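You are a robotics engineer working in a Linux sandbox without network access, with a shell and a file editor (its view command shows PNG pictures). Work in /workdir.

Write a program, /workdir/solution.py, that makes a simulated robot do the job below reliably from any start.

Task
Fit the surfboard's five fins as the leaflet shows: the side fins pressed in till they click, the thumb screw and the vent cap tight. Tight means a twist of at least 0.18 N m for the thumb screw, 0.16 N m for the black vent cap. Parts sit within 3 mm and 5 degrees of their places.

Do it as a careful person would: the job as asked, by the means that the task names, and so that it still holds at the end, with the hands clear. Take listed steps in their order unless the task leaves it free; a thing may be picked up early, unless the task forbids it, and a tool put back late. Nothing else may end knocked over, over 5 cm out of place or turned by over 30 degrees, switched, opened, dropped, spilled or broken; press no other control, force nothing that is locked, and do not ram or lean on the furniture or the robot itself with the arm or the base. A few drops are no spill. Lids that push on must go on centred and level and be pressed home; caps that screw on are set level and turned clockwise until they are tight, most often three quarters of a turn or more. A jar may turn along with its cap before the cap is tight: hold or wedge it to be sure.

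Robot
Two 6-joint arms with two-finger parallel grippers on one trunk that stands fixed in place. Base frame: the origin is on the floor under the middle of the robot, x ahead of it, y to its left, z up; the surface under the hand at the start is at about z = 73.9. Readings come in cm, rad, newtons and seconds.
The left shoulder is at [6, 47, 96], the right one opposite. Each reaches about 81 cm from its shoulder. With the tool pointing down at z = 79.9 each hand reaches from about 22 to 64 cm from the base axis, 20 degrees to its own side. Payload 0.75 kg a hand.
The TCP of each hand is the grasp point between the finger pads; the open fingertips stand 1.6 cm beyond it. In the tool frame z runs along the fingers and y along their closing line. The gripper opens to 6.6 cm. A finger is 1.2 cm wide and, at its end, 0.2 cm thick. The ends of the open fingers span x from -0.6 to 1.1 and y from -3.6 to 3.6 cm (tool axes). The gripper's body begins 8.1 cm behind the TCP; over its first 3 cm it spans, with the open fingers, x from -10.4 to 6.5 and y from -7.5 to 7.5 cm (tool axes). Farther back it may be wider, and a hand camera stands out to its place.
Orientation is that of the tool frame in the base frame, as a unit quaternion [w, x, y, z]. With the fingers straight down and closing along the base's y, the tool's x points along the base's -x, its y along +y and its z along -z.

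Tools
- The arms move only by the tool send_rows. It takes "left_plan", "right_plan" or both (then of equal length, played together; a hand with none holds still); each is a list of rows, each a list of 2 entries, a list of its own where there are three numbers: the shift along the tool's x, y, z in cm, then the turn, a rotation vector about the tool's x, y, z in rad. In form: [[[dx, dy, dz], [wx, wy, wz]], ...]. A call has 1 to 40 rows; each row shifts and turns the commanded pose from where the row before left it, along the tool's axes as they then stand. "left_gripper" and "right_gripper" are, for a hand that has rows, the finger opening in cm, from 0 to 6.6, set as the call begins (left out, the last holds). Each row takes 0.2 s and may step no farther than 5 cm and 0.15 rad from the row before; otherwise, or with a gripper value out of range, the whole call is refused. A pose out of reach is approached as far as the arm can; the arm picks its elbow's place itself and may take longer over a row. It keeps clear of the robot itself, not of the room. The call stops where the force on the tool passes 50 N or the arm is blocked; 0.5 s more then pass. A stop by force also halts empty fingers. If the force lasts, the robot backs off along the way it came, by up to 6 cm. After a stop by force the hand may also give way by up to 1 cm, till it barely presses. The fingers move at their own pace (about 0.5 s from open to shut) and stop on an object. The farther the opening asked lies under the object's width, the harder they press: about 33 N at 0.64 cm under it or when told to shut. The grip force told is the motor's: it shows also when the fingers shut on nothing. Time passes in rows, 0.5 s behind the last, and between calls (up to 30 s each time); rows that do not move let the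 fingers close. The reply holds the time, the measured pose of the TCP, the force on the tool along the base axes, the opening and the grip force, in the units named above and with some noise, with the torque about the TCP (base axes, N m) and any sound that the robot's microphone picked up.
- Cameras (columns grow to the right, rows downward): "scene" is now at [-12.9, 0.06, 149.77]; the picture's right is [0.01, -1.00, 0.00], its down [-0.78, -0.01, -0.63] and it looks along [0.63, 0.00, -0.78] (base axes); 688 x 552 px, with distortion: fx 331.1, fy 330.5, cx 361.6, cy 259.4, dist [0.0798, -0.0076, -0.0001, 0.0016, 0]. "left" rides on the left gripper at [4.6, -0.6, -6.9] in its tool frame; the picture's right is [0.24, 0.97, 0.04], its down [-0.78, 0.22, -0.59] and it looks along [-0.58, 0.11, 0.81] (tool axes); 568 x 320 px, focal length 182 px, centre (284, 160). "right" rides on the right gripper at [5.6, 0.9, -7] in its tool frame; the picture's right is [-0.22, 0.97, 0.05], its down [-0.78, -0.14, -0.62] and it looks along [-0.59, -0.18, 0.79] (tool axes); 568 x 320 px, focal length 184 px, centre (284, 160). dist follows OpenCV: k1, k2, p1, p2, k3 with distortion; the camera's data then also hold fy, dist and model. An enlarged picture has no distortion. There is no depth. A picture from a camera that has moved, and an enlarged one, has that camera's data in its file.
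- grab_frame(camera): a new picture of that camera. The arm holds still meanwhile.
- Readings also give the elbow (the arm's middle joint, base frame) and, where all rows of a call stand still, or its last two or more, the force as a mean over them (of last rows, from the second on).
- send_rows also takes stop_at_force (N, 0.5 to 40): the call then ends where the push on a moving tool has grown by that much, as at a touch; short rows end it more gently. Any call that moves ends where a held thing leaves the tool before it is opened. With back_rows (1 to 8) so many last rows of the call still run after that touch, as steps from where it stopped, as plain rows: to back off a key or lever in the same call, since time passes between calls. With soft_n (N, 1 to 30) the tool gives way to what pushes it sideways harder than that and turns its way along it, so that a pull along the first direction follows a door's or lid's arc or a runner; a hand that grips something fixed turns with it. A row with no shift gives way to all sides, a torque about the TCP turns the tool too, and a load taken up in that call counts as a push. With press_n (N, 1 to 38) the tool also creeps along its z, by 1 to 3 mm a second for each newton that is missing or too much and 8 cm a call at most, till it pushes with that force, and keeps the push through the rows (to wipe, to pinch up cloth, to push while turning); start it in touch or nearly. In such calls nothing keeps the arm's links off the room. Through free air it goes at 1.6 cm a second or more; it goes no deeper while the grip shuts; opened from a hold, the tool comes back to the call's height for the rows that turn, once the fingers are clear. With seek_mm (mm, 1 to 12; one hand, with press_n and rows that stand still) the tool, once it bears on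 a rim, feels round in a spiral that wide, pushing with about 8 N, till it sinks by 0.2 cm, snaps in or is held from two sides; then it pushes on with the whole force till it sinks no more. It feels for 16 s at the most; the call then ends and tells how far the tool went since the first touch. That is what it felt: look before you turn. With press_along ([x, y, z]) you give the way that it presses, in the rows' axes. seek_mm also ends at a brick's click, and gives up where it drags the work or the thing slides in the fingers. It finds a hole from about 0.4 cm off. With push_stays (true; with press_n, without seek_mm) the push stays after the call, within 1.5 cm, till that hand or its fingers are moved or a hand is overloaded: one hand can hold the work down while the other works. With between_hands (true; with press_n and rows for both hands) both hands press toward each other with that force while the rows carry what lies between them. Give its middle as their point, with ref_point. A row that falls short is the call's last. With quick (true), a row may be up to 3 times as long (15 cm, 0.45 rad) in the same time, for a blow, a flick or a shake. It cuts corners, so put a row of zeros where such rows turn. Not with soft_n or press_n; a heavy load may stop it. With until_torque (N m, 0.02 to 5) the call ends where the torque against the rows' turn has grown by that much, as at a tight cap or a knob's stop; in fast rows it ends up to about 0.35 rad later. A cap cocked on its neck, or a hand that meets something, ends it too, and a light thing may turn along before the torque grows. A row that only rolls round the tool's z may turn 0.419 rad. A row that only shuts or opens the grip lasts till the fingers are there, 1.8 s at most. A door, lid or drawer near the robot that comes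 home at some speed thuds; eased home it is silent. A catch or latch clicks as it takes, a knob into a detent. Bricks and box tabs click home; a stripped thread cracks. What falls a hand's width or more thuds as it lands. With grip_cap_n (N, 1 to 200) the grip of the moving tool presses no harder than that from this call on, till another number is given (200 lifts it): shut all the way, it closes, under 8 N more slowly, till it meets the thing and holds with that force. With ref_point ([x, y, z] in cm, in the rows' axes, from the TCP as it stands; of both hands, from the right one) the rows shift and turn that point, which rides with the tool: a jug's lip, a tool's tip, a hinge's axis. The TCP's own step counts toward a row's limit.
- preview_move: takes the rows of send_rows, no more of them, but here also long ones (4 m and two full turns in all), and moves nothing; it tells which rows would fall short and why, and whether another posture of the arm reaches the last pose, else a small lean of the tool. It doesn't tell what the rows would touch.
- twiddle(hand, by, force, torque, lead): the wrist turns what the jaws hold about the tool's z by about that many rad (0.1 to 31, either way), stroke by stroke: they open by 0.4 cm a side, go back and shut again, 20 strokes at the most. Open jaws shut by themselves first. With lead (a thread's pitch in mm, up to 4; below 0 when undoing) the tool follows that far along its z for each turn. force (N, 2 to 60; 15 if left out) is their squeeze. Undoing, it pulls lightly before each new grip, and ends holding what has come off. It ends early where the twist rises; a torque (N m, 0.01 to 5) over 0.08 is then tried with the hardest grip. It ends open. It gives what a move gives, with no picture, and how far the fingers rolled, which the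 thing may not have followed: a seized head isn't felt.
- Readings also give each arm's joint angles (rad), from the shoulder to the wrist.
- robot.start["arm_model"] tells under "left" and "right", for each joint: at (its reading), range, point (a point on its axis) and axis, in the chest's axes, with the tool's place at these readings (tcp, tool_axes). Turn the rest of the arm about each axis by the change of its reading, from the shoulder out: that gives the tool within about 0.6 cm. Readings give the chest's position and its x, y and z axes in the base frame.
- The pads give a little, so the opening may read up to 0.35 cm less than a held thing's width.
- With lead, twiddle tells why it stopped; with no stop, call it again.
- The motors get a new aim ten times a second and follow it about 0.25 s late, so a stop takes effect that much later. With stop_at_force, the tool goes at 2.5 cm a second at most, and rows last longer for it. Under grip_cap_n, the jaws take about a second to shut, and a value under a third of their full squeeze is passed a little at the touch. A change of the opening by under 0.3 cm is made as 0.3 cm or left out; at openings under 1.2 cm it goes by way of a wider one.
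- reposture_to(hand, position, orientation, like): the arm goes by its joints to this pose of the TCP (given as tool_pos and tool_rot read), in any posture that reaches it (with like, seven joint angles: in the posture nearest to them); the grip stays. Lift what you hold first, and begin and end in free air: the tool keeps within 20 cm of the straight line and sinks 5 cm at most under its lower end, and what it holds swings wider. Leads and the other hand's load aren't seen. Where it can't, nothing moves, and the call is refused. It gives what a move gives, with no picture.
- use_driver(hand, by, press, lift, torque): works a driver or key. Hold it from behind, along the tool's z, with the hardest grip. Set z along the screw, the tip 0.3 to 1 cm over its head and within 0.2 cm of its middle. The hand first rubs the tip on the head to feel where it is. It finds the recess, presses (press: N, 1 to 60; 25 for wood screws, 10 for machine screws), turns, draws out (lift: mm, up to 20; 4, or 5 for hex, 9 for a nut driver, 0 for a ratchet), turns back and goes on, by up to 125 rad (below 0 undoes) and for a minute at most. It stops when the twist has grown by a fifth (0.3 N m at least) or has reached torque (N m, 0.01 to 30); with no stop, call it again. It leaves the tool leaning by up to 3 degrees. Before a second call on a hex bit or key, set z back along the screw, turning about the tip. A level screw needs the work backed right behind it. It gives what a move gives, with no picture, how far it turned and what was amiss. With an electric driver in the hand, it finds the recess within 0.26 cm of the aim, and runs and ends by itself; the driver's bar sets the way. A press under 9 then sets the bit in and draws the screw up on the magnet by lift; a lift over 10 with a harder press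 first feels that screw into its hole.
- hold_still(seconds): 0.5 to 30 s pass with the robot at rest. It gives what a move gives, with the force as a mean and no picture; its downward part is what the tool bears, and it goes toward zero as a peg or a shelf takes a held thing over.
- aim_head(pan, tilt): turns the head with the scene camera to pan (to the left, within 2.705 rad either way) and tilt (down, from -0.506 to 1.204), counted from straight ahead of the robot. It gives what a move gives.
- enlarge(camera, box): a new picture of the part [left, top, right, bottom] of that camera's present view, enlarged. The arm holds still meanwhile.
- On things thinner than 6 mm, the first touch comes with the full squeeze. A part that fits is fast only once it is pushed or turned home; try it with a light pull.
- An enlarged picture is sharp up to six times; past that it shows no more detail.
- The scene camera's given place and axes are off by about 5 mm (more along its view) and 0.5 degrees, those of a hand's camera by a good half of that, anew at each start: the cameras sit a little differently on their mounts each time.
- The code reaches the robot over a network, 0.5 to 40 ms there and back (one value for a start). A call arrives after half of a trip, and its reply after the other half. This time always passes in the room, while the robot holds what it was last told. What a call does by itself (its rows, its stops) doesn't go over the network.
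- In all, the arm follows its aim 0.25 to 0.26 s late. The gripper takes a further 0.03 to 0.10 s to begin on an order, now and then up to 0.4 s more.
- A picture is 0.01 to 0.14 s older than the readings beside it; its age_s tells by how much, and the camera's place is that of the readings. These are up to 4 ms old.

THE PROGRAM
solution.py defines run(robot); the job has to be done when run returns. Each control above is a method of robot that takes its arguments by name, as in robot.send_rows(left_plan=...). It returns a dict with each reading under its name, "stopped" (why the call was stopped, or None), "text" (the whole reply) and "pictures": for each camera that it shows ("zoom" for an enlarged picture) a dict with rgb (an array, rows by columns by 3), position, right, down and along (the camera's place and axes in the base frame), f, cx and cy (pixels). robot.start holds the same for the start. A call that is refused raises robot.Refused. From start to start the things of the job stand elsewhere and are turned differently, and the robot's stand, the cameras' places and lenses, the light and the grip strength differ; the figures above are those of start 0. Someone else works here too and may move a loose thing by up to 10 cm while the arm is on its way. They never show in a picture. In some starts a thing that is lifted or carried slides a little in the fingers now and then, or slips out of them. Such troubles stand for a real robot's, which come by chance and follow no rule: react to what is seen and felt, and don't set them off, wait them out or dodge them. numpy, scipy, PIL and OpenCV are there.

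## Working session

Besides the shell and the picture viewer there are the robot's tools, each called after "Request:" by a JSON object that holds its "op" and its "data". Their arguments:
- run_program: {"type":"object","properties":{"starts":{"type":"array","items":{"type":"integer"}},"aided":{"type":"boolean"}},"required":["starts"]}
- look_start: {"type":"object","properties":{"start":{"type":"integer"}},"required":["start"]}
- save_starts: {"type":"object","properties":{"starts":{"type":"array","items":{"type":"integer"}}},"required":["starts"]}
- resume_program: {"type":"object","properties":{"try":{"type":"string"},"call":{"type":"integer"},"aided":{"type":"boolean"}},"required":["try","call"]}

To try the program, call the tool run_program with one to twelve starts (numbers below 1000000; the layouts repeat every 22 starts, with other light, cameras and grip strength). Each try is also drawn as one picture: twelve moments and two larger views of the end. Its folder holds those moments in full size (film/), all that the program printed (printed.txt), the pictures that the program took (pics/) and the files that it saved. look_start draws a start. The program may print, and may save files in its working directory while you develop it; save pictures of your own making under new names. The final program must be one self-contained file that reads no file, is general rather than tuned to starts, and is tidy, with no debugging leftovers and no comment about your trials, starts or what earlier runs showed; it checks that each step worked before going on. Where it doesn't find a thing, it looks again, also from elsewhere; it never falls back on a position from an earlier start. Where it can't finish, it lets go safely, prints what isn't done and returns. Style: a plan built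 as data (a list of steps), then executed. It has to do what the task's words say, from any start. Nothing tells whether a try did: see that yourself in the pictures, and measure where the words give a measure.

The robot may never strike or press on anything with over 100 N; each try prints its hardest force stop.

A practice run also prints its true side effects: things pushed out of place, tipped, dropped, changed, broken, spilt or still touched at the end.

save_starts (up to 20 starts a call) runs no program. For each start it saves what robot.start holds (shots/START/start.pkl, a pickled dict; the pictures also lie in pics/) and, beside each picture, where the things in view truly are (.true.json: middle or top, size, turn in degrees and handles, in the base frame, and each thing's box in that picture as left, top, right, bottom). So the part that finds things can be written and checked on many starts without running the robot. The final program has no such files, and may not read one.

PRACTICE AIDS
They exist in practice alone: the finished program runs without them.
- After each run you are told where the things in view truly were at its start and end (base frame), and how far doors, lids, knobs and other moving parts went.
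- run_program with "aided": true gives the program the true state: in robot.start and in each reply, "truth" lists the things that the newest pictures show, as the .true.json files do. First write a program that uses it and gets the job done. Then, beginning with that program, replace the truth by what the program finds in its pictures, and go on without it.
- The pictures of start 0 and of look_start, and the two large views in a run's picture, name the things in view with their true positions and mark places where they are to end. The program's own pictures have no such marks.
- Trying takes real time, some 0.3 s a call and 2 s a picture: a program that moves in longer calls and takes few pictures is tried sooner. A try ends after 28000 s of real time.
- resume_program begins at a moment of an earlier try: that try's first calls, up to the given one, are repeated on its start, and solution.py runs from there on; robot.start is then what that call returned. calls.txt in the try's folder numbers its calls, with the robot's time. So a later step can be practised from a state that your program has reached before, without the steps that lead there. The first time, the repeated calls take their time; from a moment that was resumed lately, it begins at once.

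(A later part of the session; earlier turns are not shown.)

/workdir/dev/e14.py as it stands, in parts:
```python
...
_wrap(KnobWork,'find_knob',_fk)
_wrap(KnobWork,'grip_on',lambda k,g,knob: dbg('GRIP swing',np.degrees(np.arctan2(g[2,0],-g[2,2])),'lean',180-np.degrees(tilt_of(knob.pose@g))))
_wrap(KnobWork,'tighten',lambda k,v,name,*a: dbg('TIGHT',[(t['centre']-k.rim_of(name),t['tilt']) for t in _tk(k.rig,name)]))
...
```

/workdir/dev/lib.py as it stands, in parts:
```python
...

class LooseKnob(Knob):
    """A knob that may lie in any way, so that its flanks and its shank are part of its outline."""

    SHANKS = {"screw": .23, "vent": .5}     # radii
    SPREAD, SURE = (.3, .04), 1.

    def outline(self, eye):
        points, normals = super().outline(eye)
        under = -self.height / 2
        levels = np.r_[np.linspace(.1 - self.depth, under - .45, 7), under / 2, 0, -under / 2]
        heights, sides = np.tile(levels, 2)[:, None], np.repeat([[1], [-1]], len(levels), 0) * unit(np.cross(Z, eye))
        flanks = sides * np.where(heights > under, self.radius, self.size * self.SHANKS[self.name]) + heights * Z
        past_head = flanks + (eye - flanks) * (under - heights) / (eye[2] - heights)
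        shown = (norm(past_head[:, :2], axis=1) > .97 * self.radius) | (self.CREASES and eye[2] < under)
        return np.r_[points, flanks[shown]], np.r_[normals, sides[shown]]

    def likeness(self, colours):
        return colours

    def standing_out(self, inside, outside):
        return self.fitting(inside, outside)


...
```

```bash
cd /workdir; for d in runs/052_*; do echo "== ${d##*start}"; grep -E "^(FOUND|GRIP|TROUBLE|TIGHT|GAVE|DONE|Trace)" $d/out.txt | grep -v "DROP knob\|anew" | sed "s/array//g; s/ \['insert.*//; s/LooseKnob/L/; s/\.\([0-9]\)[0-9]/.\1/g; s/GRIP swing/sw/; s/FOUND/F/" | cut -c1-90 | tr '\n' ';'; echo; done
```

```text
== 1
F #181 Knob [10.1 -7.3 3.3] tilt 0.0 [(([-0.0, -0.1, 0.1]), 0)];sw -0.0 lean 0.0;F #225 L [ 9.6 -10.5 -7.9] tilt 179.0 [(([-0.0, -0.1, -0.0]), 180)];TROUBLE #227 the thumb screw lies out of reach;F #240 L [ 9.6 -10.5 -7.9] tilt 178.7 [(([-0.0, -0.1, -0.0]), 180)];TROUBLE #242 the thumb screw lies out of reach;F #255 L [ 9.6 -10.5 -7.9] tilt 178.5 [(([-0.0, -0.1, 0.0]), 180)];TROUBLE #257 the thumb screw lies out of reach;F #270 L [ 9.6 -10.5 -7.9] tilt 179.0 [(([-0.0, -0.1, -0.0]), 180)];TROUBLE #272 the thumb screw lies out of reach;F #285 L [ 9.6 -10.5 -8. ] tilt 178.9 [(([-0.0, -0.1, -0.0]), 180)];TROUBLE #287 the thumb screw lies out of reach;GAVE UP;
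== 10
F #206 Knob [11.3 -7.7 3.6] tilt 0.0 [(([0.5, 0.0, 0.3]), 0)];sw 0.0 lean 0.0;F #253 L [11.4 -7.4 3.7] tilt 4.5 [(([ 0.1 , 0.0, -0.9]), 0)];sw 0.0 lean 4.9;TROUBLE #259 the thumb screw is not to be seen where it was;F #273 L [ 6.9 -1.5 1.2] tilt 92.9 [(([ 0.5, -0.0, 0.4]), 93)];sw 60.0 lean 34.2;F #322 L [-12.3 -6.8 1.4] tilt 57.5 [(([ 0.6 , -0.1, 0.3]), 62)];sw 30.0 lean 28.5;TIGHT [(([-0.6, 0.0, -0.1]), 0)];F #620 Knob [ 5.4 -7.9 3.3 ] tilt 0.0 [(([0.5 , 0.0, 0.3]), 0)];sw -0.0 lean 0.0;F #667 L [-7.1 -7.4 1.9] tilt 1.9 [(([ 0.6, -0.0, 0.4 ]), 0)];sw 0.0 lean 2.0;TIGHT [(([-0.6, 0.0, -0.1]), 0)];DONE;
== 13
F #200 Knob [ 8.2 -7.9 3.3] tilt 0.0 [(([ 0.0, -0.1, 0.0]), 0)];sw 0.0 lean 0.0;F #247 L [ 8.8 -8.1 4.5] tilt 1.9 [(([ 0.2, -0.1, -0.0]), 0)];sw -10.0 lean 8.9;TIGHT [(([-0.4, 0.2, 0.1]), 0)];F #639 Knob [ 2.7 -7.8 2.9] tilt 0.0 [(([ 0.3, -0.1, 0.0]), 0)];sw -0.0 lean 0.0;F #678 L [ 1.9 -7.2 3.9] tilt 0.8 [(([ 0.3, -0.1, -0.0]), 0)];sw 0.0 lean 0.9;TIGHT [(([-0.5, 0.2 , 0.1]), 0)];DONE;
== 15
F #176 Knob [ 6.8 -8.6 3.4] tilt 0.0 [(([-0.7, 0.0, 0.3 ]), 0)];sw 0.0 lean 0.0;F #218 L [ 13.6 -12.5 -8.3] tilt 178.6 [(([-0.5, 0.1, 0.1 ]), 180)];sw 170.0 lean 11.3;F #271 L [-11.3 -6.3 0.5] tilt 178.7 [(([-0.7, 0.0, 0.3]), 180)];sw -140.0 lean 38.7;F #324 L [-11.6 -6.4 0.4] tilt 177.1 [(([-0.6, 0.0, 0.2]), 180)];sw -160.0 lean 17.6;F #377 L [-11.5 -6.5 0.4] tilt 177.4 [(([-0.7 , 0.1, 0.2]), 180)];sw -160.0 lean 17.5;F #431 L [-11.5 -6.9 0.6] tilt 176.2 [(([-0.7, 0.1 , 0.3]), 180)];sw -140.0 lean 35.7;GAVE UP;
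== 16
F #163 Knob [ 8.5 -8.1 3.3] tilt 0.0 [(([-0.2, 0.2, 0.3]), 0)];sw 0.0 lean 0.0;F #205 L [ 9.1 -14.2 -8.3] tilt 174.1 [(([-0.2, 0.8 , 0.3]), 93)];sw -140.0 lean 44.1;TROUBLE #211 the thumb screw is not to be seen where it was;F #226 L [ 9.1 -14.1 -8.4] tilt 168.7 [(([-0.2, 0.6, 0.2]), 93)];TROUBLE #228 the thumb screw lies out of reach;F #241 L [ 9.1 -14.2 -8.3] tilt 169.1 [(([-0.2, 0.6, 0.4 ]), 93)];TROUBLE #243 the thumb screw lies out of reach;F #256 L [ 8.8 -14.5 -7.7 ] tilt 37.9 [(([ 0.1 , 0.9, -0.6]), 93)];sw -10.0 lean 28.4;TROUBLE #268 the thumb screw is not to be seen where it was;F #283 L [ 8.8 -14.5 -7.6] tilt 34.3 [(([ 0.0, 1.0, -0.5]), 93)];sw 20.0 lean 18.3;TROUBLE #683 the thumb screw does not go into its hole;GAVE UP;
== 17
F #181 Knob [10.5 -7.7 3.4] tilt 0.0 [(([-0.3, 0.3, 0.2]), 0)];sw 0.0 lean 0.0;F #227 L [ 8.4 -21.3 -7.7] tilt 87.3 [(([-0.5, 0.5, -0.0]), 93)];sw 40.0 lean 47.5;TROUBLE #241 the left hand does not hold the thumb screw;F #254 L [ 9.1 -20.8 -7.6] tilt 29.1 [(([-1.2, -0.7, -0.7]), 93)];sw 20.0 lean 9.8;TROUBLE #303 something has slipped out of the left hand;TROUBLE #315 the thumb screw is not to be seen where it fell;TROUBLE #328 the thumb screw is not to be seen where it fell;TROUBLE #341 the thumb screw is not to be seen where it fell;GAVE UP;
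== 18
F #203 Knob [ 9.5 -8.8 3.7] tilt 0.0 [(([ 0.3, 0.2 , -0.1]), 0)];sw 0.0 lean 0.0;F #247 L [ 1.1 -2.0 1.3] tilt 95.9 [(([0.3, 0.3, 0.0]), 93)];TROUBLE #249 the thumb screw lies out of reach;F #262 L [ 1.1 -2.0 1.3] tilt 96.0 [(([0.3 , 0.3, 0.0]), 93)];TROUBLE #264 the thumb screw lies out of reach;F #277 L [ 0.9 -2.2 1.2] tilt 59.6 [(([ 1.0, -1.2 , -0.6]), 93)];TROUBLE #279 the thumb screw lies out of reach;F #292 L [ 1.1 -2.0 1.2] tilt 96.1 [(([ 0.3, 0.3, -0.0]), 93)];TROUBLE #294 the thumb screw lies out of reach;F #307 L [ 1.0 -2.3 1.0] tilt 23.0 [(([ 0.8, -0.1, -1.3]), 93)];sw 10.0 lean 32.0;TROUBLE #313 the thumb screw is not to be seen where it was;GAVE UP;
== 2
F #172 Knob [ 8.4 -8.0 3.3] tilt 0.0 [(([ 0.2, -0.5, -0.0]), 0)];sw 0.0 lean 0.0;F #218 L [ 8.3 -8.0 3.4] tilt 1.4 [(([ 0.2, -0.5, 0.0]), 0)];sw 0.0 lean 1.2;TROUBLE #1345 the thumb screw does not come tight ['g', 'tighten'];TIGHT [(([-0.5, 0.5, 0.2 ]), 0)];F #2081 Knob [ 2.5 -8.1 3.0] tilt 0.0 [(([ 0.2, -0.4, -0.0]), 0)];sw -0.0 lean 0.0;F #2128 L [-6.9 -9.6 0.7] tilt 178.1 [(([ 0.4, -0.4, 0.0]), 180)];sw -120.0 lean 58.4;F #2182 L [-11.2 -6.6 1.3] tilt 90.4 [(([ 0.5, -0.4, -0.0]), 93)];sw -30.0 lean 60.7;TIGHT [(([-0.6, 0.5 , 0.2]), 0)];DONE;
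== 21
F #167 Knob [ 8.4 -7.8 3.3] tilt 0.0 [(([-0.3, -0.4, 0.0]), 0)];sw 0.0 lean 0.0;F #210 L [ 6.3 -6.4 3.3] tilt 94.7 [(([-0.1, -0.4, 0.0]), 93)];sw -120.0 lean 25.2;F #262 L [-11.5 -7.0 1.1 ] tilt 93.7 [(([ 0.0, -0.6 , 0.0]), 93)];sw -50.0 lean 43.5;F #314 L [-11.4 -6.2 1.1 ] tilt 44.9 [(([ 0.0, 0.2, -0.3]), 62)];sw -20.0 lean 25.1;TROUBLE #336 the thumb screw is not to be seen where it was;F #351 L [-11.3 -6.2 1.2] tilt 60.0 [(([-0.0, -0.5, 0.0]), 62)];sw 10.0 lean 49.9;TIGHT [(([0. , 0.6, 0.1]), 0)];F #711 Knob [ 2.7 -7.8 3.0] tilt 0.0 [(([-0.1 , -0.5 , 0.0]), 0)];sw -0.0 lean 0.0;F #749 L [ 1.7 -8.4 4.0] tilt 0.9 [(([-0.1, -0.5, 0.1]), 0)];sw 0.0 lean 1.1;TIGHT [(([-0.1, 0.7, 0.0]), 0)];DONE;
== 5
F #183 Knob [10.4 -7.6 3.4] tilt 0.0 [(([ 0.1, -0.5 , -0.1]), 0)];sw -0.0 lean 0.0;F #220 Knob [10.4 -7.6 3.4] tilt 0.0 [(([ 0.2 , -0.5 , -0.1]), 0)];sw -0.0 lean 0.0;TIGHT [(([-0.3, 0.4, 0.4]), 0)];F #529 Knob [ 4.3 -7.5 3.1 ] tilt 0.0 [(([ 0.2, -0.4, -0.1]), 0)];sw 0.0 lean 0.0;F #572 L [ -8.9 -14.9 1.4] tilt 52.9 [(([ 0.3, -0.3 , -0.2 ]), 51)];sw 0.0 lean 53.1;TROUBLE #586 the left hand does not hold the vent cap;F #600 L [ -8.9 -14.9 1.4] tilt 53.2 [(([ 0.3, -0.3, -0.2 ]), 51)];sw 0.0 lean 53.3;TROUBLE #614 the left hand does not hold the vent cap;F #628 L [ -8.9 -14.9 1.4] tilt 52.8 [(([ 0.3, -0.3, -0.2 ]), 51)];sw 0.0 lean 53.0;TROUBLE #642 the left hand does not hold the vent cap;F #656 L [ -8.9 -14.9 1.4] tilt 53.0 [(([ 0.3, -0.3, -0.2 ]), 51)];sw 0.0 lean 53.2;TROUBLE #670 the left hand does not hold the vent cap;F #684 L [ -8.9 -14.9 1.4] tilt 52.9 [(([ 0.3, -0.3, -0.2 ]), 51)];sw 0.0 lean 53.0;TROUBLE #698 the left hand does not hold the vent cap;GAVE UP;
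== 6
F #196 Knob [ 7.2 -9.4 3.7] tilt 0.0 [(([-0.0, 0.9, -0.0]), 0)];sw -0.0 lean 0.0;F #236 L [ 11.5 -21.8 -8.2] tilt 58.7 [(([ 0.3, 0.7, -0.3 ]), 62)];sw -50.0 lean 9.4;F #288 L [-12.7 -7.2 1.3] tilt 30.8 [(([-0.6 , 1.6, -0.5]), 62)];sw 0.0 lean 31.4;TROUBLE #294 the thumb screw is not to be seen where it was;F #308 L [-12.7 -7.2 1.4] tilt 62.3 [(([-0.4, 0.8, -0.0]), 62)];sw 10.0 lean 52.5;TIGHT [(([ 0.4, -0.9, 0.2]), 0)];F #618 Knob [ 0.9 -9.3 3.3] tilt 0.0 [(([-0.2, 0.8, -0.0]), 0)];sw -0.0 lean 0.0;TROUBLE #660 the vent cap is not to be seen where it fell;TROUBLE #673 the vent cap is not to be seen where it fell;TROUBLE #686 the vent cap is not to be seen where it fell;TROUBLE #699 the vent cap is not to be seen where it fell;TROUBLE #712 the vent cap is not to be seen where it fell;GAVE UP;
== 8
F #181 Knob [12.8 -7.7 3.6] tilt 0.0 [(([-0.0, 0.5, 0.1 ]), 0)];sw 0.0 lean 0.0;F #223 L [11.8 -6.0 3.6] tilt 45.2 [(([ 1.1, -0.8, -0.6]), 93)];sw -10.0 lean 35.3;TROUBLE #229 the thumb screw is not to be seen where it was;F #244 L [11.8 -6.0 3.6] tilt 43.6 [(([ 1.0, -0.8, -0.7]), 93)];sw -10.0 lean 33.8;TROUBLE #257 the thumb screw is not to be seen where it was;F #272 L [11.8 -6.1 3.7] tilt 51.5 [(([ 1.1, -0.1, -0.5]), 93)];sw 0.0 lean 51.5;TROUBLE #278 the thumb screw is not to be seen where it was;F #293 L [11.8 -6.5 3.7] tilt 89.9 [(([-0.4, 0.4, 0.1]), 93)];sw -90.0 lean 14.7;TROUBLE #320 something has slipped out of the left hand;F #333 L [-17.1 -14.4 1.1 ] tilt 15.3 [(([-0.2 , 0.2 , -1.4]), 180)];sw 0.0 lean 14.8;TROUBLE #750 the thumb screw does not come tight ['g', 'tighten'];TROUBLE #918 the thumb screw is not to be seen in its hole ['g', 'tighten', 'see_set', 'me;TROUBLE #945 the thumb screw is not to be seen in its hole ['g', 'tighten', 'see_set', 'me;TROUBLE #958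 the thumb screw is not to be seen in its hole ['g', 'tighten', 'see_set', 'me;TROUBLE #971 the thumb screw is not to be seen in its hole ['g', 'tighten', 'see_set', 'me;TROUBLE #984 the thumb screw is not to be seen in its hole ['g', 'tighten', 'see_set', 'me;GAVE UP;
```

```bash
cd /workdir && ls && wc -l src/*.py && cat src/60_knobs.py
```

```text
dev
pics
runs
shots
solution.py
src
src_019
src_020
src_033
src_037
src_039
src_042
src_049
src_051
start0
survey
   78 src/10_geom.py
  303 src/20_arm.py
  157 src/30_picture.py
   44 src/35_board.py
  223 src/37_shapes.py
  252 src/40_rig.py
   92 src/45_part.py
  375 src/50_fins.py
  327 src/60_knobs.py
   58 src/70_plan.py
 1909 total
# ---------------------------------------------------------------- thumb screw and vent cap

class KnobWork:
    """The right hand stands the screw holder on the board's tail, where the left can reach the knobs."""

    STANDS = [(4, -9), (6, -8.5), (8, -8), (1.5, -9.5), (9.5, -7.5)]     # in the board's frame
    HOLD = np.array([.22, 0, 1.25])     # a held knob's middle in the tool frame
    # A knob follows a twist slowly. It is tight once it has borne, for so many steps, that much more than is asked.
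    PROOFS = [(50, .16), (120, .1), (200, .06), (300, .02)]

    def __init__(self, rig, fins):
        self.rig, self.fins = rig, fins
        self.waiting, self.block, self.home = list(Block.SEATS), None, None
        self.height = None      # of the knob that stands in its hole
        self.felt = []          # the torques that it has borne, step by step
        self.before = {}        # the head's picture from before each knob was taken

    def stored(self, name):
        """A knob and its pose in the holder."""
        knob = Knob(name, self.rig.size)
        return knob, frame(place=knob.size * Block.SEATS[name] * X + knob.stored * Z)

    def parts(self):
        """The holder and the knobs that are still in it, with their poses in its frame."""
        return [(Block(self.rig.size), frame()), *map(self.stored, self.waiting)]

    def find_holder(self):
        """Look for the holder where it was last, then all over the bench and the board's tail."""
        rig, shape = self.rig, Block(self.rig.size)
        if self.block:
            last = self.block.pose
            with contextlib.suppress(Missing):
                below = upright(np.r_[last[:2, 3], rig.ground(last[:3, 3]) + shape.depth], yaw_of(last))
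                return self.see_holder(Part(rig, shape, below))
        places = grid((22, -50), (74, 30), 0, .5).reshape(-1, 3)
        places[:, 2] = rig.ground(places) + shape.depth
        yaws = rad(np.arange(0, 360, 5)) if self.waiting else yaw_of(self.block.pose) + rad(np.arange(-90, 90, 5))
        for picture in rig.surveys(places):
            for _, pose in search(self.parts(), [picture], places, turn(yaws[:, None] * Z), .3)[:8]:
                with contextlib.suppress(Missing):
                    return self.see_holder(Part(rig, shape, pose))
        raise Missing("the screw holder is not to be seen")

    def see_holder(self, block, arm=None):
        """Correct the standing holder's pose; with the arm over it, that must be known well."""
        spread, reaches, least = (.15, (.5, .3, .15), .3) if arm else (.5, (1.2, .8, .5, .3, .15), .6)
        body = Body(block.shape, block.pose, (spread, spread, .05, .005, .005, spread / 5))
        pose = self.rig.measure(body, "where it was", arm, reaches, least)
        block.put(upright(pose[:3, 3], yaw_of(pose)))
        self.block = block
        self.fins.clutter = np.concatenate([carry(block.pose @ seat, shape.points) for shape, seat in self.parts()])

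    def grip_on_holder(self, along, lean, side):
        """The right hand's pose across the holder, with the fingertips just clear of what it stands on."""
        hand = hand_pose(0 * X, 180, lean, side)
        tips = carry(hand, np.concatenate([corners(loft)[:4] for loft in gripper_lofts(6.6)[:2]]))
        return shifted(hand, along * X - np.r_[tips[:, :2].mean(0), tips[:, 2].min() + self.block.shape.depth - .35])

    def plan_move(self, start, goals):
        """The room (cm) that the best way of moving the holder leaves, its grip and its goal."""
        arm, obstacles = self.rig.right, self.fins.obstacles()

        def room(hand):
            hands = [shifted(hand, up * Z) for up in (0, 3, 6, 9)]
            return min(1.8, 30 * arm.leeway(*hands[:2]), *(clearance(each, 6.6, obstacles) for each in hands))

        best = -np.inf, None, None
        for side, along, lean in itertools.product((0, 7, -7, 14, -14), (0, -2, 2, -4, 4), (-20, -30, -10, -40, 0, -48, 10)):
            grip = self.grip_on_holder(along, lean, side)
            flaw = .05 * abs(side) + .05 * abs(along) + .003 * abs(lean + 20)
            at_start = room(start @ grip) if 1.8 - flaw > best[0] else -np.inf
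            for rank, goal in enumerate(goals):
                if at_start - flaw - .02 * rank > best[0]:
                    best = max(best, (min(at_start, room(goal @ grip)) - flaw - .02 * rank, grip, goal),
                               key=lambda choice: choice[0])
        return best

    def move_holder(self, grip, goal):
        rig, arm, block = self.rig, self.rig.right, self.block
        over = rig.bench + 19.5 * rig.size
        if not rig.carried:
            arm.travel(arm.reachable(shifted(block.pose @ grip, 6 * Z), 0), over, 6.6)
            for _ in range(2):
                self.see_holder(block, arm)
                arm.move(shifted(block.pose @ grip, 3 * Z), 1., within=.12)
            arm.move(block.pose @ grip, .6, within=.15)
            block.clasp(arm)
            rig.carried, self.home = block, block.pose if self.home is None else self.home
        if norm(goal[:3, 3] - block.pose[:3, 3]) > 4:
            arm.move(shifted(arm.pose(), 3 * Z), .6)
            arm.travel(block.hand_for(shifted(goal, 2.5 * Z)), over, step=1.5)
            block.see_in_hand(arm, (.5, .15, .3, .02, .1, .02), (.8, .5, .3, .15), 0)
        arm.move(block.hand_for(shifted(goal, .6 * Z)), .4, within=.2)
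        block.sink(goal, .8)
        block.release(6.6)
        block.put(upright(np.r_[block.pose[:2, 3], goal[2, 3]], yaw_of(block.pose)))
        arm.move(shifted(arm.pose(), 3.5 * Z), .6)
        rig.park(arm)
        self.find_holder()
        if norm(gap(self.block.pose, goal)[:3]) > 1.8:
            raise Trouble("the screw holder does not stand where it should")

    def beside(self, pose):
        """Poses of the holder that are a little farther from the fins."""
        return [nudged(pose, np.r_[2.8 * self.fins.holder[:3, 0], rad(yaw) * Z]) for yaw in (0, 15, -15)]

    def fetch_holder(self):
        rig = self.rig
        stands = [rig.board @ upright(rig.size * np.array([x, y, Block.HEIGHT]), np.pi) for x, y in self.STANDS]
        over_screw = self.stored("screw")[1] @ hand_pose((self.HOLD[2] + 3) * Z, 180)
        stands = [stand for stand in stands if rig.left.leeway(stand @ over_screw) > .05] or stands
        if rig.carried:
            return self.move_holder(None, max(stands, key=lambda stand: rig.right.leeway(self.block.hand_for(stand))))
        rig.park(rig.right)
        self.fins.find_holder()
        self.find_holder()
        room, grip, stand = self.plan_move(self.block.pose, stands)
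        for enough in (.9, .3, 0):
            if room < enough:
                aside = max(self.beside(self.block.pose), key=lambda pose: self.plan_move(pose, stands)[0])
                self.move_holder(*self.plan_move(self.block.pose, [aside])[1:])
                room, grip, stand = self.plan_move(self.block.pose, stands)
        self.move_holder(grip, stand)

    def return_holder(self):
        if self.rig.carried:
            return self.move_holder(None, self.beside(self.home)[0])
        self.fins.find_holder()
        self.find_holder()
        room, grip, goal = self.plan_move(self.block.pose, [self.home])
        if room < .9:
            room, grip, goal = self.plan_move(self.block.pose, [self.home, *self.beside(self.home)])
        self.move_holder(grip, goal)

    @staticmethod
    def hand_at(place, yaw, hold=HOLD, lean=0):
        return hand_pose(place, yaw, lean) @ frame(place=-hold)

    def best_turn(self, place, grip, rise):
        """A knob's upright pose there, turned so that the left hand is clear of the fins and both cameras' views lie apart."""
        arm, obstacles = self.rig.left, self.fins.obstacles()
        to_head = unit(self.rig.head[:3, 3] - place)
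        sight = place + np.arange(3, 25, .5)[:, None] * to_head

        def merit(pose):
            hands = pose @ grip, shifted(pose, rise * Z) @ grip
            apart = norm(unit((hands[0] @ arm.eye)[:3, 3] - place) - to_head)
            return (min(1.5, 20 * arm.leeway(*hands), clearance(hands[0], 4.5, obstacles))
                    + .3 * min(2, *(clearance(hand, 3, sight) for hand in hands)) + .6 * min(apart, .8))

        return max((upright(place, rad(yaw)) for yaw in range(0, 360, 10)), key=merit)

    def surfaces(self):
        """Points all over the bench, the board and the holders, as far as the left hand reaches."""
        points = grid((24, -8), (64, 50), 0, .25).reshape(-1, 3)
        points[:, 2] = self.rig.ground(points)
        for top, half in ((self.fins.holder, FinWork.HOLDER_HALF), (self.block.pose, (Block.LENGTH / 2, Block.WIDTH / 2))):
            under = (abs(carry(inv(top), points)[:, :2]) / self.rig.size < half).all(1)
            points[:, 2] = np.maximum(points[:, 2], under * top[2, 3])
        return points

    def find_knob(self, name):
        """A knob is in the holder, unless the head's picture has changed since it was taken: then it is where that has."""
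        rig, (shape, seat), places = self.rig, self.stored(name), self.surfaces()
        picture = rig.look("scene", places * (1, 1, 0) + rig.board[2, 3] * Z)
        change = picture.rgb - self.before.setdefault(name, picture).rgb
        changed = blurred(norm(blurred(change, 1), axis=2) > 15, 4)
        likely = {tilt: places[sample(changed, picture.project(places + shape.resting(tilt)[:3, 3])) > .5]
                  for tilt in (0, 30, 55, 92, 180)}
        spots = np.concatenate(list(likely.values()))
        if not len(spots):
            return Part(rig, shape, self.block.pose @ seat)
        rig.peer(rig.left, spots.mean(0))
        pictures = [rig.without_hands(rig.look(camera, np.r_[spots - 3, spots + 4])) for camera in ("scene", "left")]
        shape, guesses = LooseKnob(name, rig.size), [frame(place=self.rim_of(name) + (shape.depth - shape.entry) * Z)]
        for tilt, some in likely.items():
            rest, turns = shape.resting(tilt), turn(rad(np.arange(0, 360, 20 if tilt % 180 else 360))[:, None] * Z)
            if len(some):
                guesses += [pose @ rest for _, pose in search([(shape, rest)], pictures[:1], some, turns, .2)]
        body = Body(shape, self.block.pose @ seat, (.3, .15))
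        return Part(rig, shape, rig.measure(body, "where it fell", rig.left, (.6, .4, .25, .15), .55, guesses, pictures))

    def grip_on(self, knob):
        """The left hand's pose in the knob's frame: as nearly from its top as there is room for."""
        place, straight = knob.pose[:3, 3], self.hand_at(0 * X, 0)
        if not isinstance(knob.shape, LooseKnob):
            return inv(knob.pose) @ self.best_turn(place, straight, 2) @ straight
        ground = self.surfaces()[::3]
        others = [carry(self.block.pose @ seat, shape.points) for shape, seat in self.parts() if shape.name != knob.shape.name]
        obstacles = np.vstack([self.fins.obstacles(), ground[norm(ground - place, axis=1) < 6], *others])
        best = .05, None
        for lean, yaw in itertools.product(sorted(range(-170, 181, 10), key=abs), range(0, 360, 15)):
            grip, worth = self.hand_at(-.45 * (abs(lean) > 110) * Z, yaw, lean=lean), 1 - abs(lean) / 250
            if worth > best[0]:
                room = self.rig.room(self.rig.left, knob.pose @ grip, knob.shape.thick + 1.6, obstacles, .5)
                best = max(best, (worth * min(1, 2 * room - .6), grip), key=lambda choice: choice[0])
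        if best[1] is None:
            raise Trouble(f"the {knob.shape.title} lies out of reach")
        return best[1]

    def see_knob(self, knob, arm=None):
        body = Body(knob.shape, knob.pose, knob.shape.SPREAD)
        knob.put(self.rig.measure(body, "where it was", arm, (.6, .4, .25, .15), .5))

    def pick(self, name):
        rig, arm = self.rig, self.rig.left
        self.find_holder()
        knob = self.find_knob(name)
        with contextlib.suppress(Missing):
            self.see_knob(knob)
        grip = self.grip_on(knob)
        arm.travel(backed(knob.pose @ grip, 3), rig.board[2, 3] + 17, knob.shape.thick + 1.6)
        for back in (1.5, 0, 0):
            self.see_knob(knob, arm)
            arm.move(backed(knob.pose @ grip, back), .5, within=.07)
        knob.clasp(arm)
        rig.carried = knob
        arm.move(shifted(arm.pose(), 2.5 * Z), .3)
        return knob

    def lay_down(self, knob):
        """Lay the knob on the board, as nearly upright and with its top as near the left shoulder as there is room for."""
        rig, obstacles = self.rig, np.r_[self.fins.obstacles(), self.fins.clutter]
        spot, angles = carry(rig.board, rig.size * np.array([-12, -7, 0])), rad(np.arange(0, 360, 20))

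        def merit(pose):
            room = rig.room(rig.left, knob.hand_for(pose), knob.shape.thick + 2, obstacles, .5)
            return min(.8, room) + pose[:3, 2] @ (.3 * Z + .1 * unit(rig.left.shoulder - spot))

        knob.set_down(max((upright(spot, yaw) @ knob.shape.resting(tilt) @ upright(0 * X, spin)
                           for tilt in (55, 92, 180) for yaw in angles for spin in angles), key=merit))

    def rim_of(self, name):
        """The top of a knob's hole; the thumb screw's leads through the red fin's plate."""
        return self.rig.seat(name)[:3, 3] + Fin.PLATE[3] * self.rig.size * (name == "screw") * Z

    def set_in(self, knob):
        rig, arm, shape = self.rig, self.rig.left, knob.shape
        mouth = self.best_turn(self.rim_of(shape.name) + shape.depth * Z, inv(knob.seat), -1)
        arm.travel(knob.hand_for(shifted(mouth, 2 * Z)), rig.board[2, 3] + 19)
        arm.move(knob.hand_for(shifted(mouth, .8 * Z)), .5, within=.12)
        for spread, short in ((.15, .25), (.2, .3), (.3, .35)):
            rig.locate(arm)
            knob.see_in_hand(arm, (.2, .2, .2, .02, .02, .001), (.6, .4, .25, .15), .3)
            arm.move(knob.hand_for(shifted(mouth, .3 * Z)), .5, within=.07)
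            if knob.feel_in(mouth, shape.entry - short, spread):
                return knob.sink(mouth, 1.6)
            knob.lift_off(mouth, .8)
        raise Trouble(f"the {shape.title} does not go into its hole")

    def insert(self, name):
        """Bring the knob from the holder, or from where it has fallen, and stand it in its hole."""
        knob = self.rig.carried or self.pick(name)
        if tilt_of(knob.seat) < rad(145):
            self.lay_down(knob)
            raise Trouble(f"the {knob.shape.title} has to be taken anew from its top")
        self.set_in(knob)
        self.height, self.felt = knob.pose[2, 3], []
        knob.release(knob.shape.thick + 1.3)
        self.waiting.remove(name)

    def see_set(self, shape, arm=None):
        """Where the knob is that stands in its hole."""
        pose = frame(place=np.r_[self.rig.seat(shape.name)[:2, 3], self.height])
        pose = self.rig.measure(Body(shape, pose, (.03, .03, .3, .001, .001, .001)), "in its hole", arm, (.5, .3, .15))
        self.height = pose[2, 3]
        return pose[:3, 3]

    def is_loose(self):
        return max(self.felt[-5 if len(self.felt) < 30 else -25:], default=0) < .1

    def is_tight(self, torque):
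        borne = np.sort(np.convolve([0, *self.felt], np.ones(8) / 8))[::-1]
        return any(borne[:count].sum() / count > torque + margin for count, margin in self.PROOFS)

    def stroke(self, knob, hold, torque):
        """Turn the held knob clockwise: fast till it resists, then in small steps whose torques are noted."""
        arm, end, felt = knob.arm, knob.arm.low[5] + .05, self.felt
        arm.relax(2 * self.is_loose())
        if self.is_loose() and arm.roll_to(end, hold, .1, until_torque=.09):
            return
        place, step = knob.pose[:3, 3], .04
        for count in range(60):
            arm.roll_to(arm.command[5] - step, hold, rest=5)
            felt.append(arm.reading("ft_torque")[2])
            step = np.clip((min(max(felt[-12:]) + .07, torque + .26) - felt[-1]) / 6, 0, .04)
            wandered, loose = norm(knob.pose[:3, 3] - place) > .25, count > 5 and self.is_loose()
            if wandered or loose or arm.command[5] < end or self.is_tight(torque):
                return

    def tighten(self, name, torque):
        """Screw the knob down stroke by stroke.

        Once it resists, it is gripped as deep as the fingertips allow; if it stays short of
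        tight for long, every other stroke takes it with another part of the pads."""
        rig, arm, shape = self.rig, self.rig.left, Knob(name, self.rig.size)
        place = np.r_[rig.seat(name)[:2, 3], self.height]
        if norm(arm.pose()[:3, 3] - place) > 3 or tilt_of(arm.pose()) < rad(172):
            grip = self.hand_at(0 * X, 0)
            arm.travel(backed(self.best_turn(place, grip, 1) @ grip, 1.5), rig.board[2, 3] + 19, shape.thick + 1.3)
        looking = arm.joints()[5]

        def centre(height, hold=self.HOLD, within=None):
            arm.move(self.hand_at(place + height * Z, np.degrees(yaw_of(arm.pose())), hold), .3, within=within)

        for count in range(24):
            place, hold = self.see_set(shape, arm), self.HOLD.copy()
            if not self.is_loose():
                hold[0] += .3 * (count % 2) * (len(self.felt) > 150)
                hold[2] = np.clip(1.92 + self.rim_of(name)[2] - place[2], .7, hold[2])
            if norm(carry(arm.pose(), self.HOLD) - place - .3 * Z) > .35:
                centre(.3, within=.15)
            arm.roll_to(arm.high[5] - .08, 0 * X)
            centre(0, hold, .07)
            knob = Part(rig, shape, frame(place=place))
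            knob.clasp(arm)
            self.stroke(knob, hold, torque)
            arm.grip(shape.thick + 1.5)
            if self.is_tight(torque):
                self.height = None
                arm.move(shifted(arm.pose(), 4 * Z), 1.)
                return rig.park(arm)
            centre(.3)
            arm.roll_to(looking, 0 * X)
        raise Trouble(f"the {shape.title} does not come tight")
```

```bash
cd /workdir && cat src/70_plan.py src/45_part.py && cat dev/build.sh
```

```text
# ---------------------------------------------------------------- the job

ATTEMPTS = 6


def make_plan(rig, fins, knobs):
    """The steps in the leaflet's order: what each is called, what does it, and with which arguments."""
    plan = [
        ("find the board", rig.find_board, ()),
        ("calibrate the left arm", rig.calibrate, ("left",)),
        ("calibrate the right arm", rig.calibrate, ("right",)),
        ("find the screw holder", knobs.find_holder, ()),
        ("set the red centre fin in", fins.insert, ("centre",)),
        ("seat the red centre fin", fins.press_home, ("centre", False)),
        ("bring the screw holder within reach", knobs.fetch_holder, ()),
        ("set the thumb screw in", knobs.insert, ("screw",)),
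        ("tighten the thumb screw", knobs.tighten, ("screw", .18)),
        ("set the vent cap in", knobs.insert, ("vent",)),
        ("tighten the vent cap", knobs.tighten, ("vent", .16)),
        ("put the screw holder back", knobs.return_holder, ()),
    ]
    for box in ("far rear", "near rear", "far front", "near front"):
        plan += [(f"set the {box} fin in", fins.insert, (box,)),
                 (f"press the {box} fin till it clicks", fins.press_home, (box, True))]
    return plan


def carry_out(rig, title, action, arguments):
    """Do one step; after a trouble, draw the hands back and go on from what is then seen."""
    for _ in range(ATTEMPTS):
        try:
            action(*arguments)
            return True
        except Trouble as trouble:
            print(f"{title}: {trouble}")
        with contextlib.suppress(Trouble):
            rig.draw_back()
    return False


def let_go(rig):
    """Lower what is still carried onto the board, open the fingers and take the hands away."""
    with contextlib.suppress(Trouble):
        if part := rig.carried:
            part.set_down(frame(part.pose[:3, :3], carry(rig.board, (6 * rig.size, -7 * rig.size, part.shape.depth))))
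        rig.draw_back()


def run(robot):
    rig = Rig(robot)
    fins = FinWork(rig)
    plan = make_plan(rig, fins, KnobWork(rig, fins))
    for number, step in enumerate(plan):
        if not carry_out(rig, *step):
            let_go(rig)
            print("Not done: " + "; ".join(title for title, _, _ in plan[number:]) + ".")
            return
    print("All five fins are fitted, and the thumb screw and the vent cap are tight.")
# ---------------------------------------------------------------- handling

class Part:
    """A loose thing: where it stands, or where it sits in the hand that holds it."""

    def __init__(self, rig, shape, pose):
        self.rig, self.shape, self.arm, self.seat = rig, shape, None, pose

    @property
    def pose(self):
        return self.arm.pose() @ self.seat if self.arm else self.seat

    def put(self, pose, arm=None):
        self.arm, self.seat = arm, inv(arm.pose()) @ pose if arm else pose

    def hand_for(self, pose):
        """Where the hand has to be for the part to have that pose."""
        return pose @ inv(self.seat)

    def is_in(self, arm):
        return arm.reading("width") > .6 * self.shape.thick

    def check_hold(self, arm):
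        if not self.is_in(arm):
            raise Trouble(f"the {arm.side} hand does not hold the {self.shape.title}")

    def see_in_hand(self, viewer, spread, reaches, least=.42):
        """Measure how the part sits in the fingers, in which it may have slid or swung."""
        self.check_hold(self.arm)
        pads = backed(self.arm.pose(), -1)
        slides = [*itertools.product((0, reaches[0], -reaches[0]), (0, reaches[0], -reaches[0]), (0, .2, -.2)),
                  *((0, 0, way * swing) for swing in np.arange(.4, 1.7, .2) for way in (1, -1))]
        guesses = [pads @ frame(turn(swing * Y), (x, 0, z)) @ inv(pads) @ self.pose for x, z, swing in slides]
        body = Body(self.shape, self.pose, spread)
        self.put(self.rig.measure(body, "in the hand", viewer, reaches, least, guesses[1:]), self.arm)

    def clasp(self, arm):
        pose = self.pose
        arm.grip(0)
        self.check_hold(arm)
        self.put(pose, arm)

    def release(self, opening):
        arm, self.rig.carried = self.arm, None
        self.put(self.pose)
        arm.relax()
        arm.grip(opening)

    def depth(self, mouth):
        """How far the part is below the pose in which it just meets its hole."""
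        return mouth[2, 3] - self.pose[2, 3]

    def bear(self, mouth, force, deeper, aside=(0, 0)):
        goal = shifted(mouth, np.r_[aside, -self.depth(mouth) - deeper])
        self.arm.bear([self.hand_for(goal)], force, mouth[:3, 3] - self.shape.depth * Z)
        self.check_hold(self.arm)

    def sink(self, mouth, enough, aside=(0, 0)):
        """Lower the part lightly till it rests on something; tell whether it has sunk enough first."""
        force = 0
        for _ in range(16):
            before = self.depth(mouth)
            self.bear(mouth, force, .25, aside)
            if self.depth(mouth) > enough:
                return True
            if self.depth(mouth) < before + .08:
                force += 2.5
                if force > 5 or self.arm.reading("contact_force")[2] > 5:
                    break
        return False

    def feel_in(self, mouth, enough, spread):
        """Lower the part into its hole; where it meets the rim, try again beside that."""
        angles = 2.4 * np.arange(8)
        for aside in spread * np.linspace(0, 1, 8)[:, None] * np.c_[np.cos(angles), np.sin(angles)]:
            self.arm.move(self.hand_for(shifted(mouth, np.r_[aside, -self.depth(mouth)])), .3, within=.07)
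            if self.sink(mouth, enough, aside):
                return True
            self.bear(mouth, 0, -.25, aside)
        return False

    def lift_off(self, mouth, height):
        self.arm.relax()
        self.arm.move(shifted(self.arm.pose(), (self.depth(mouth) + height) * Z), .4)

    def set_down(self, goal):
        """Lower the part till it rests at about that pose, and let go."""
        self.arm.travel(self.arm.reachable(self.hand_for(shifted(goal, 1.5 * Z)), 0), self.rig.board[2, 3] + 18)
        self.sink(frame(goal[:3, :3], np.r_[self.pose[:2, 3], goal[2, 3]]), 1.5)
        self.release(min(6.6, self.shape.thick + 2))


#!/bin/bash
# build.sh [experiment.py [checkpoint]]  -> dev build ;  build.sh final -> clean build
cd /workdir
if [ "$1" = final ]; then cat src/[0-9]*.py > solution.py
else (cat src/[0-9]*.py; [ -n "$1" ] && cat "$1"; cat dev/dbg.py; [ -n "$2" ] && echo "CK='$(cat $2)'" || echo "CK=None") > solution.py; fi
(cat src/[0-9]*.py) > dev/lib.py
python -c "import ast;ast.parse(open('solution.py').read())"
```

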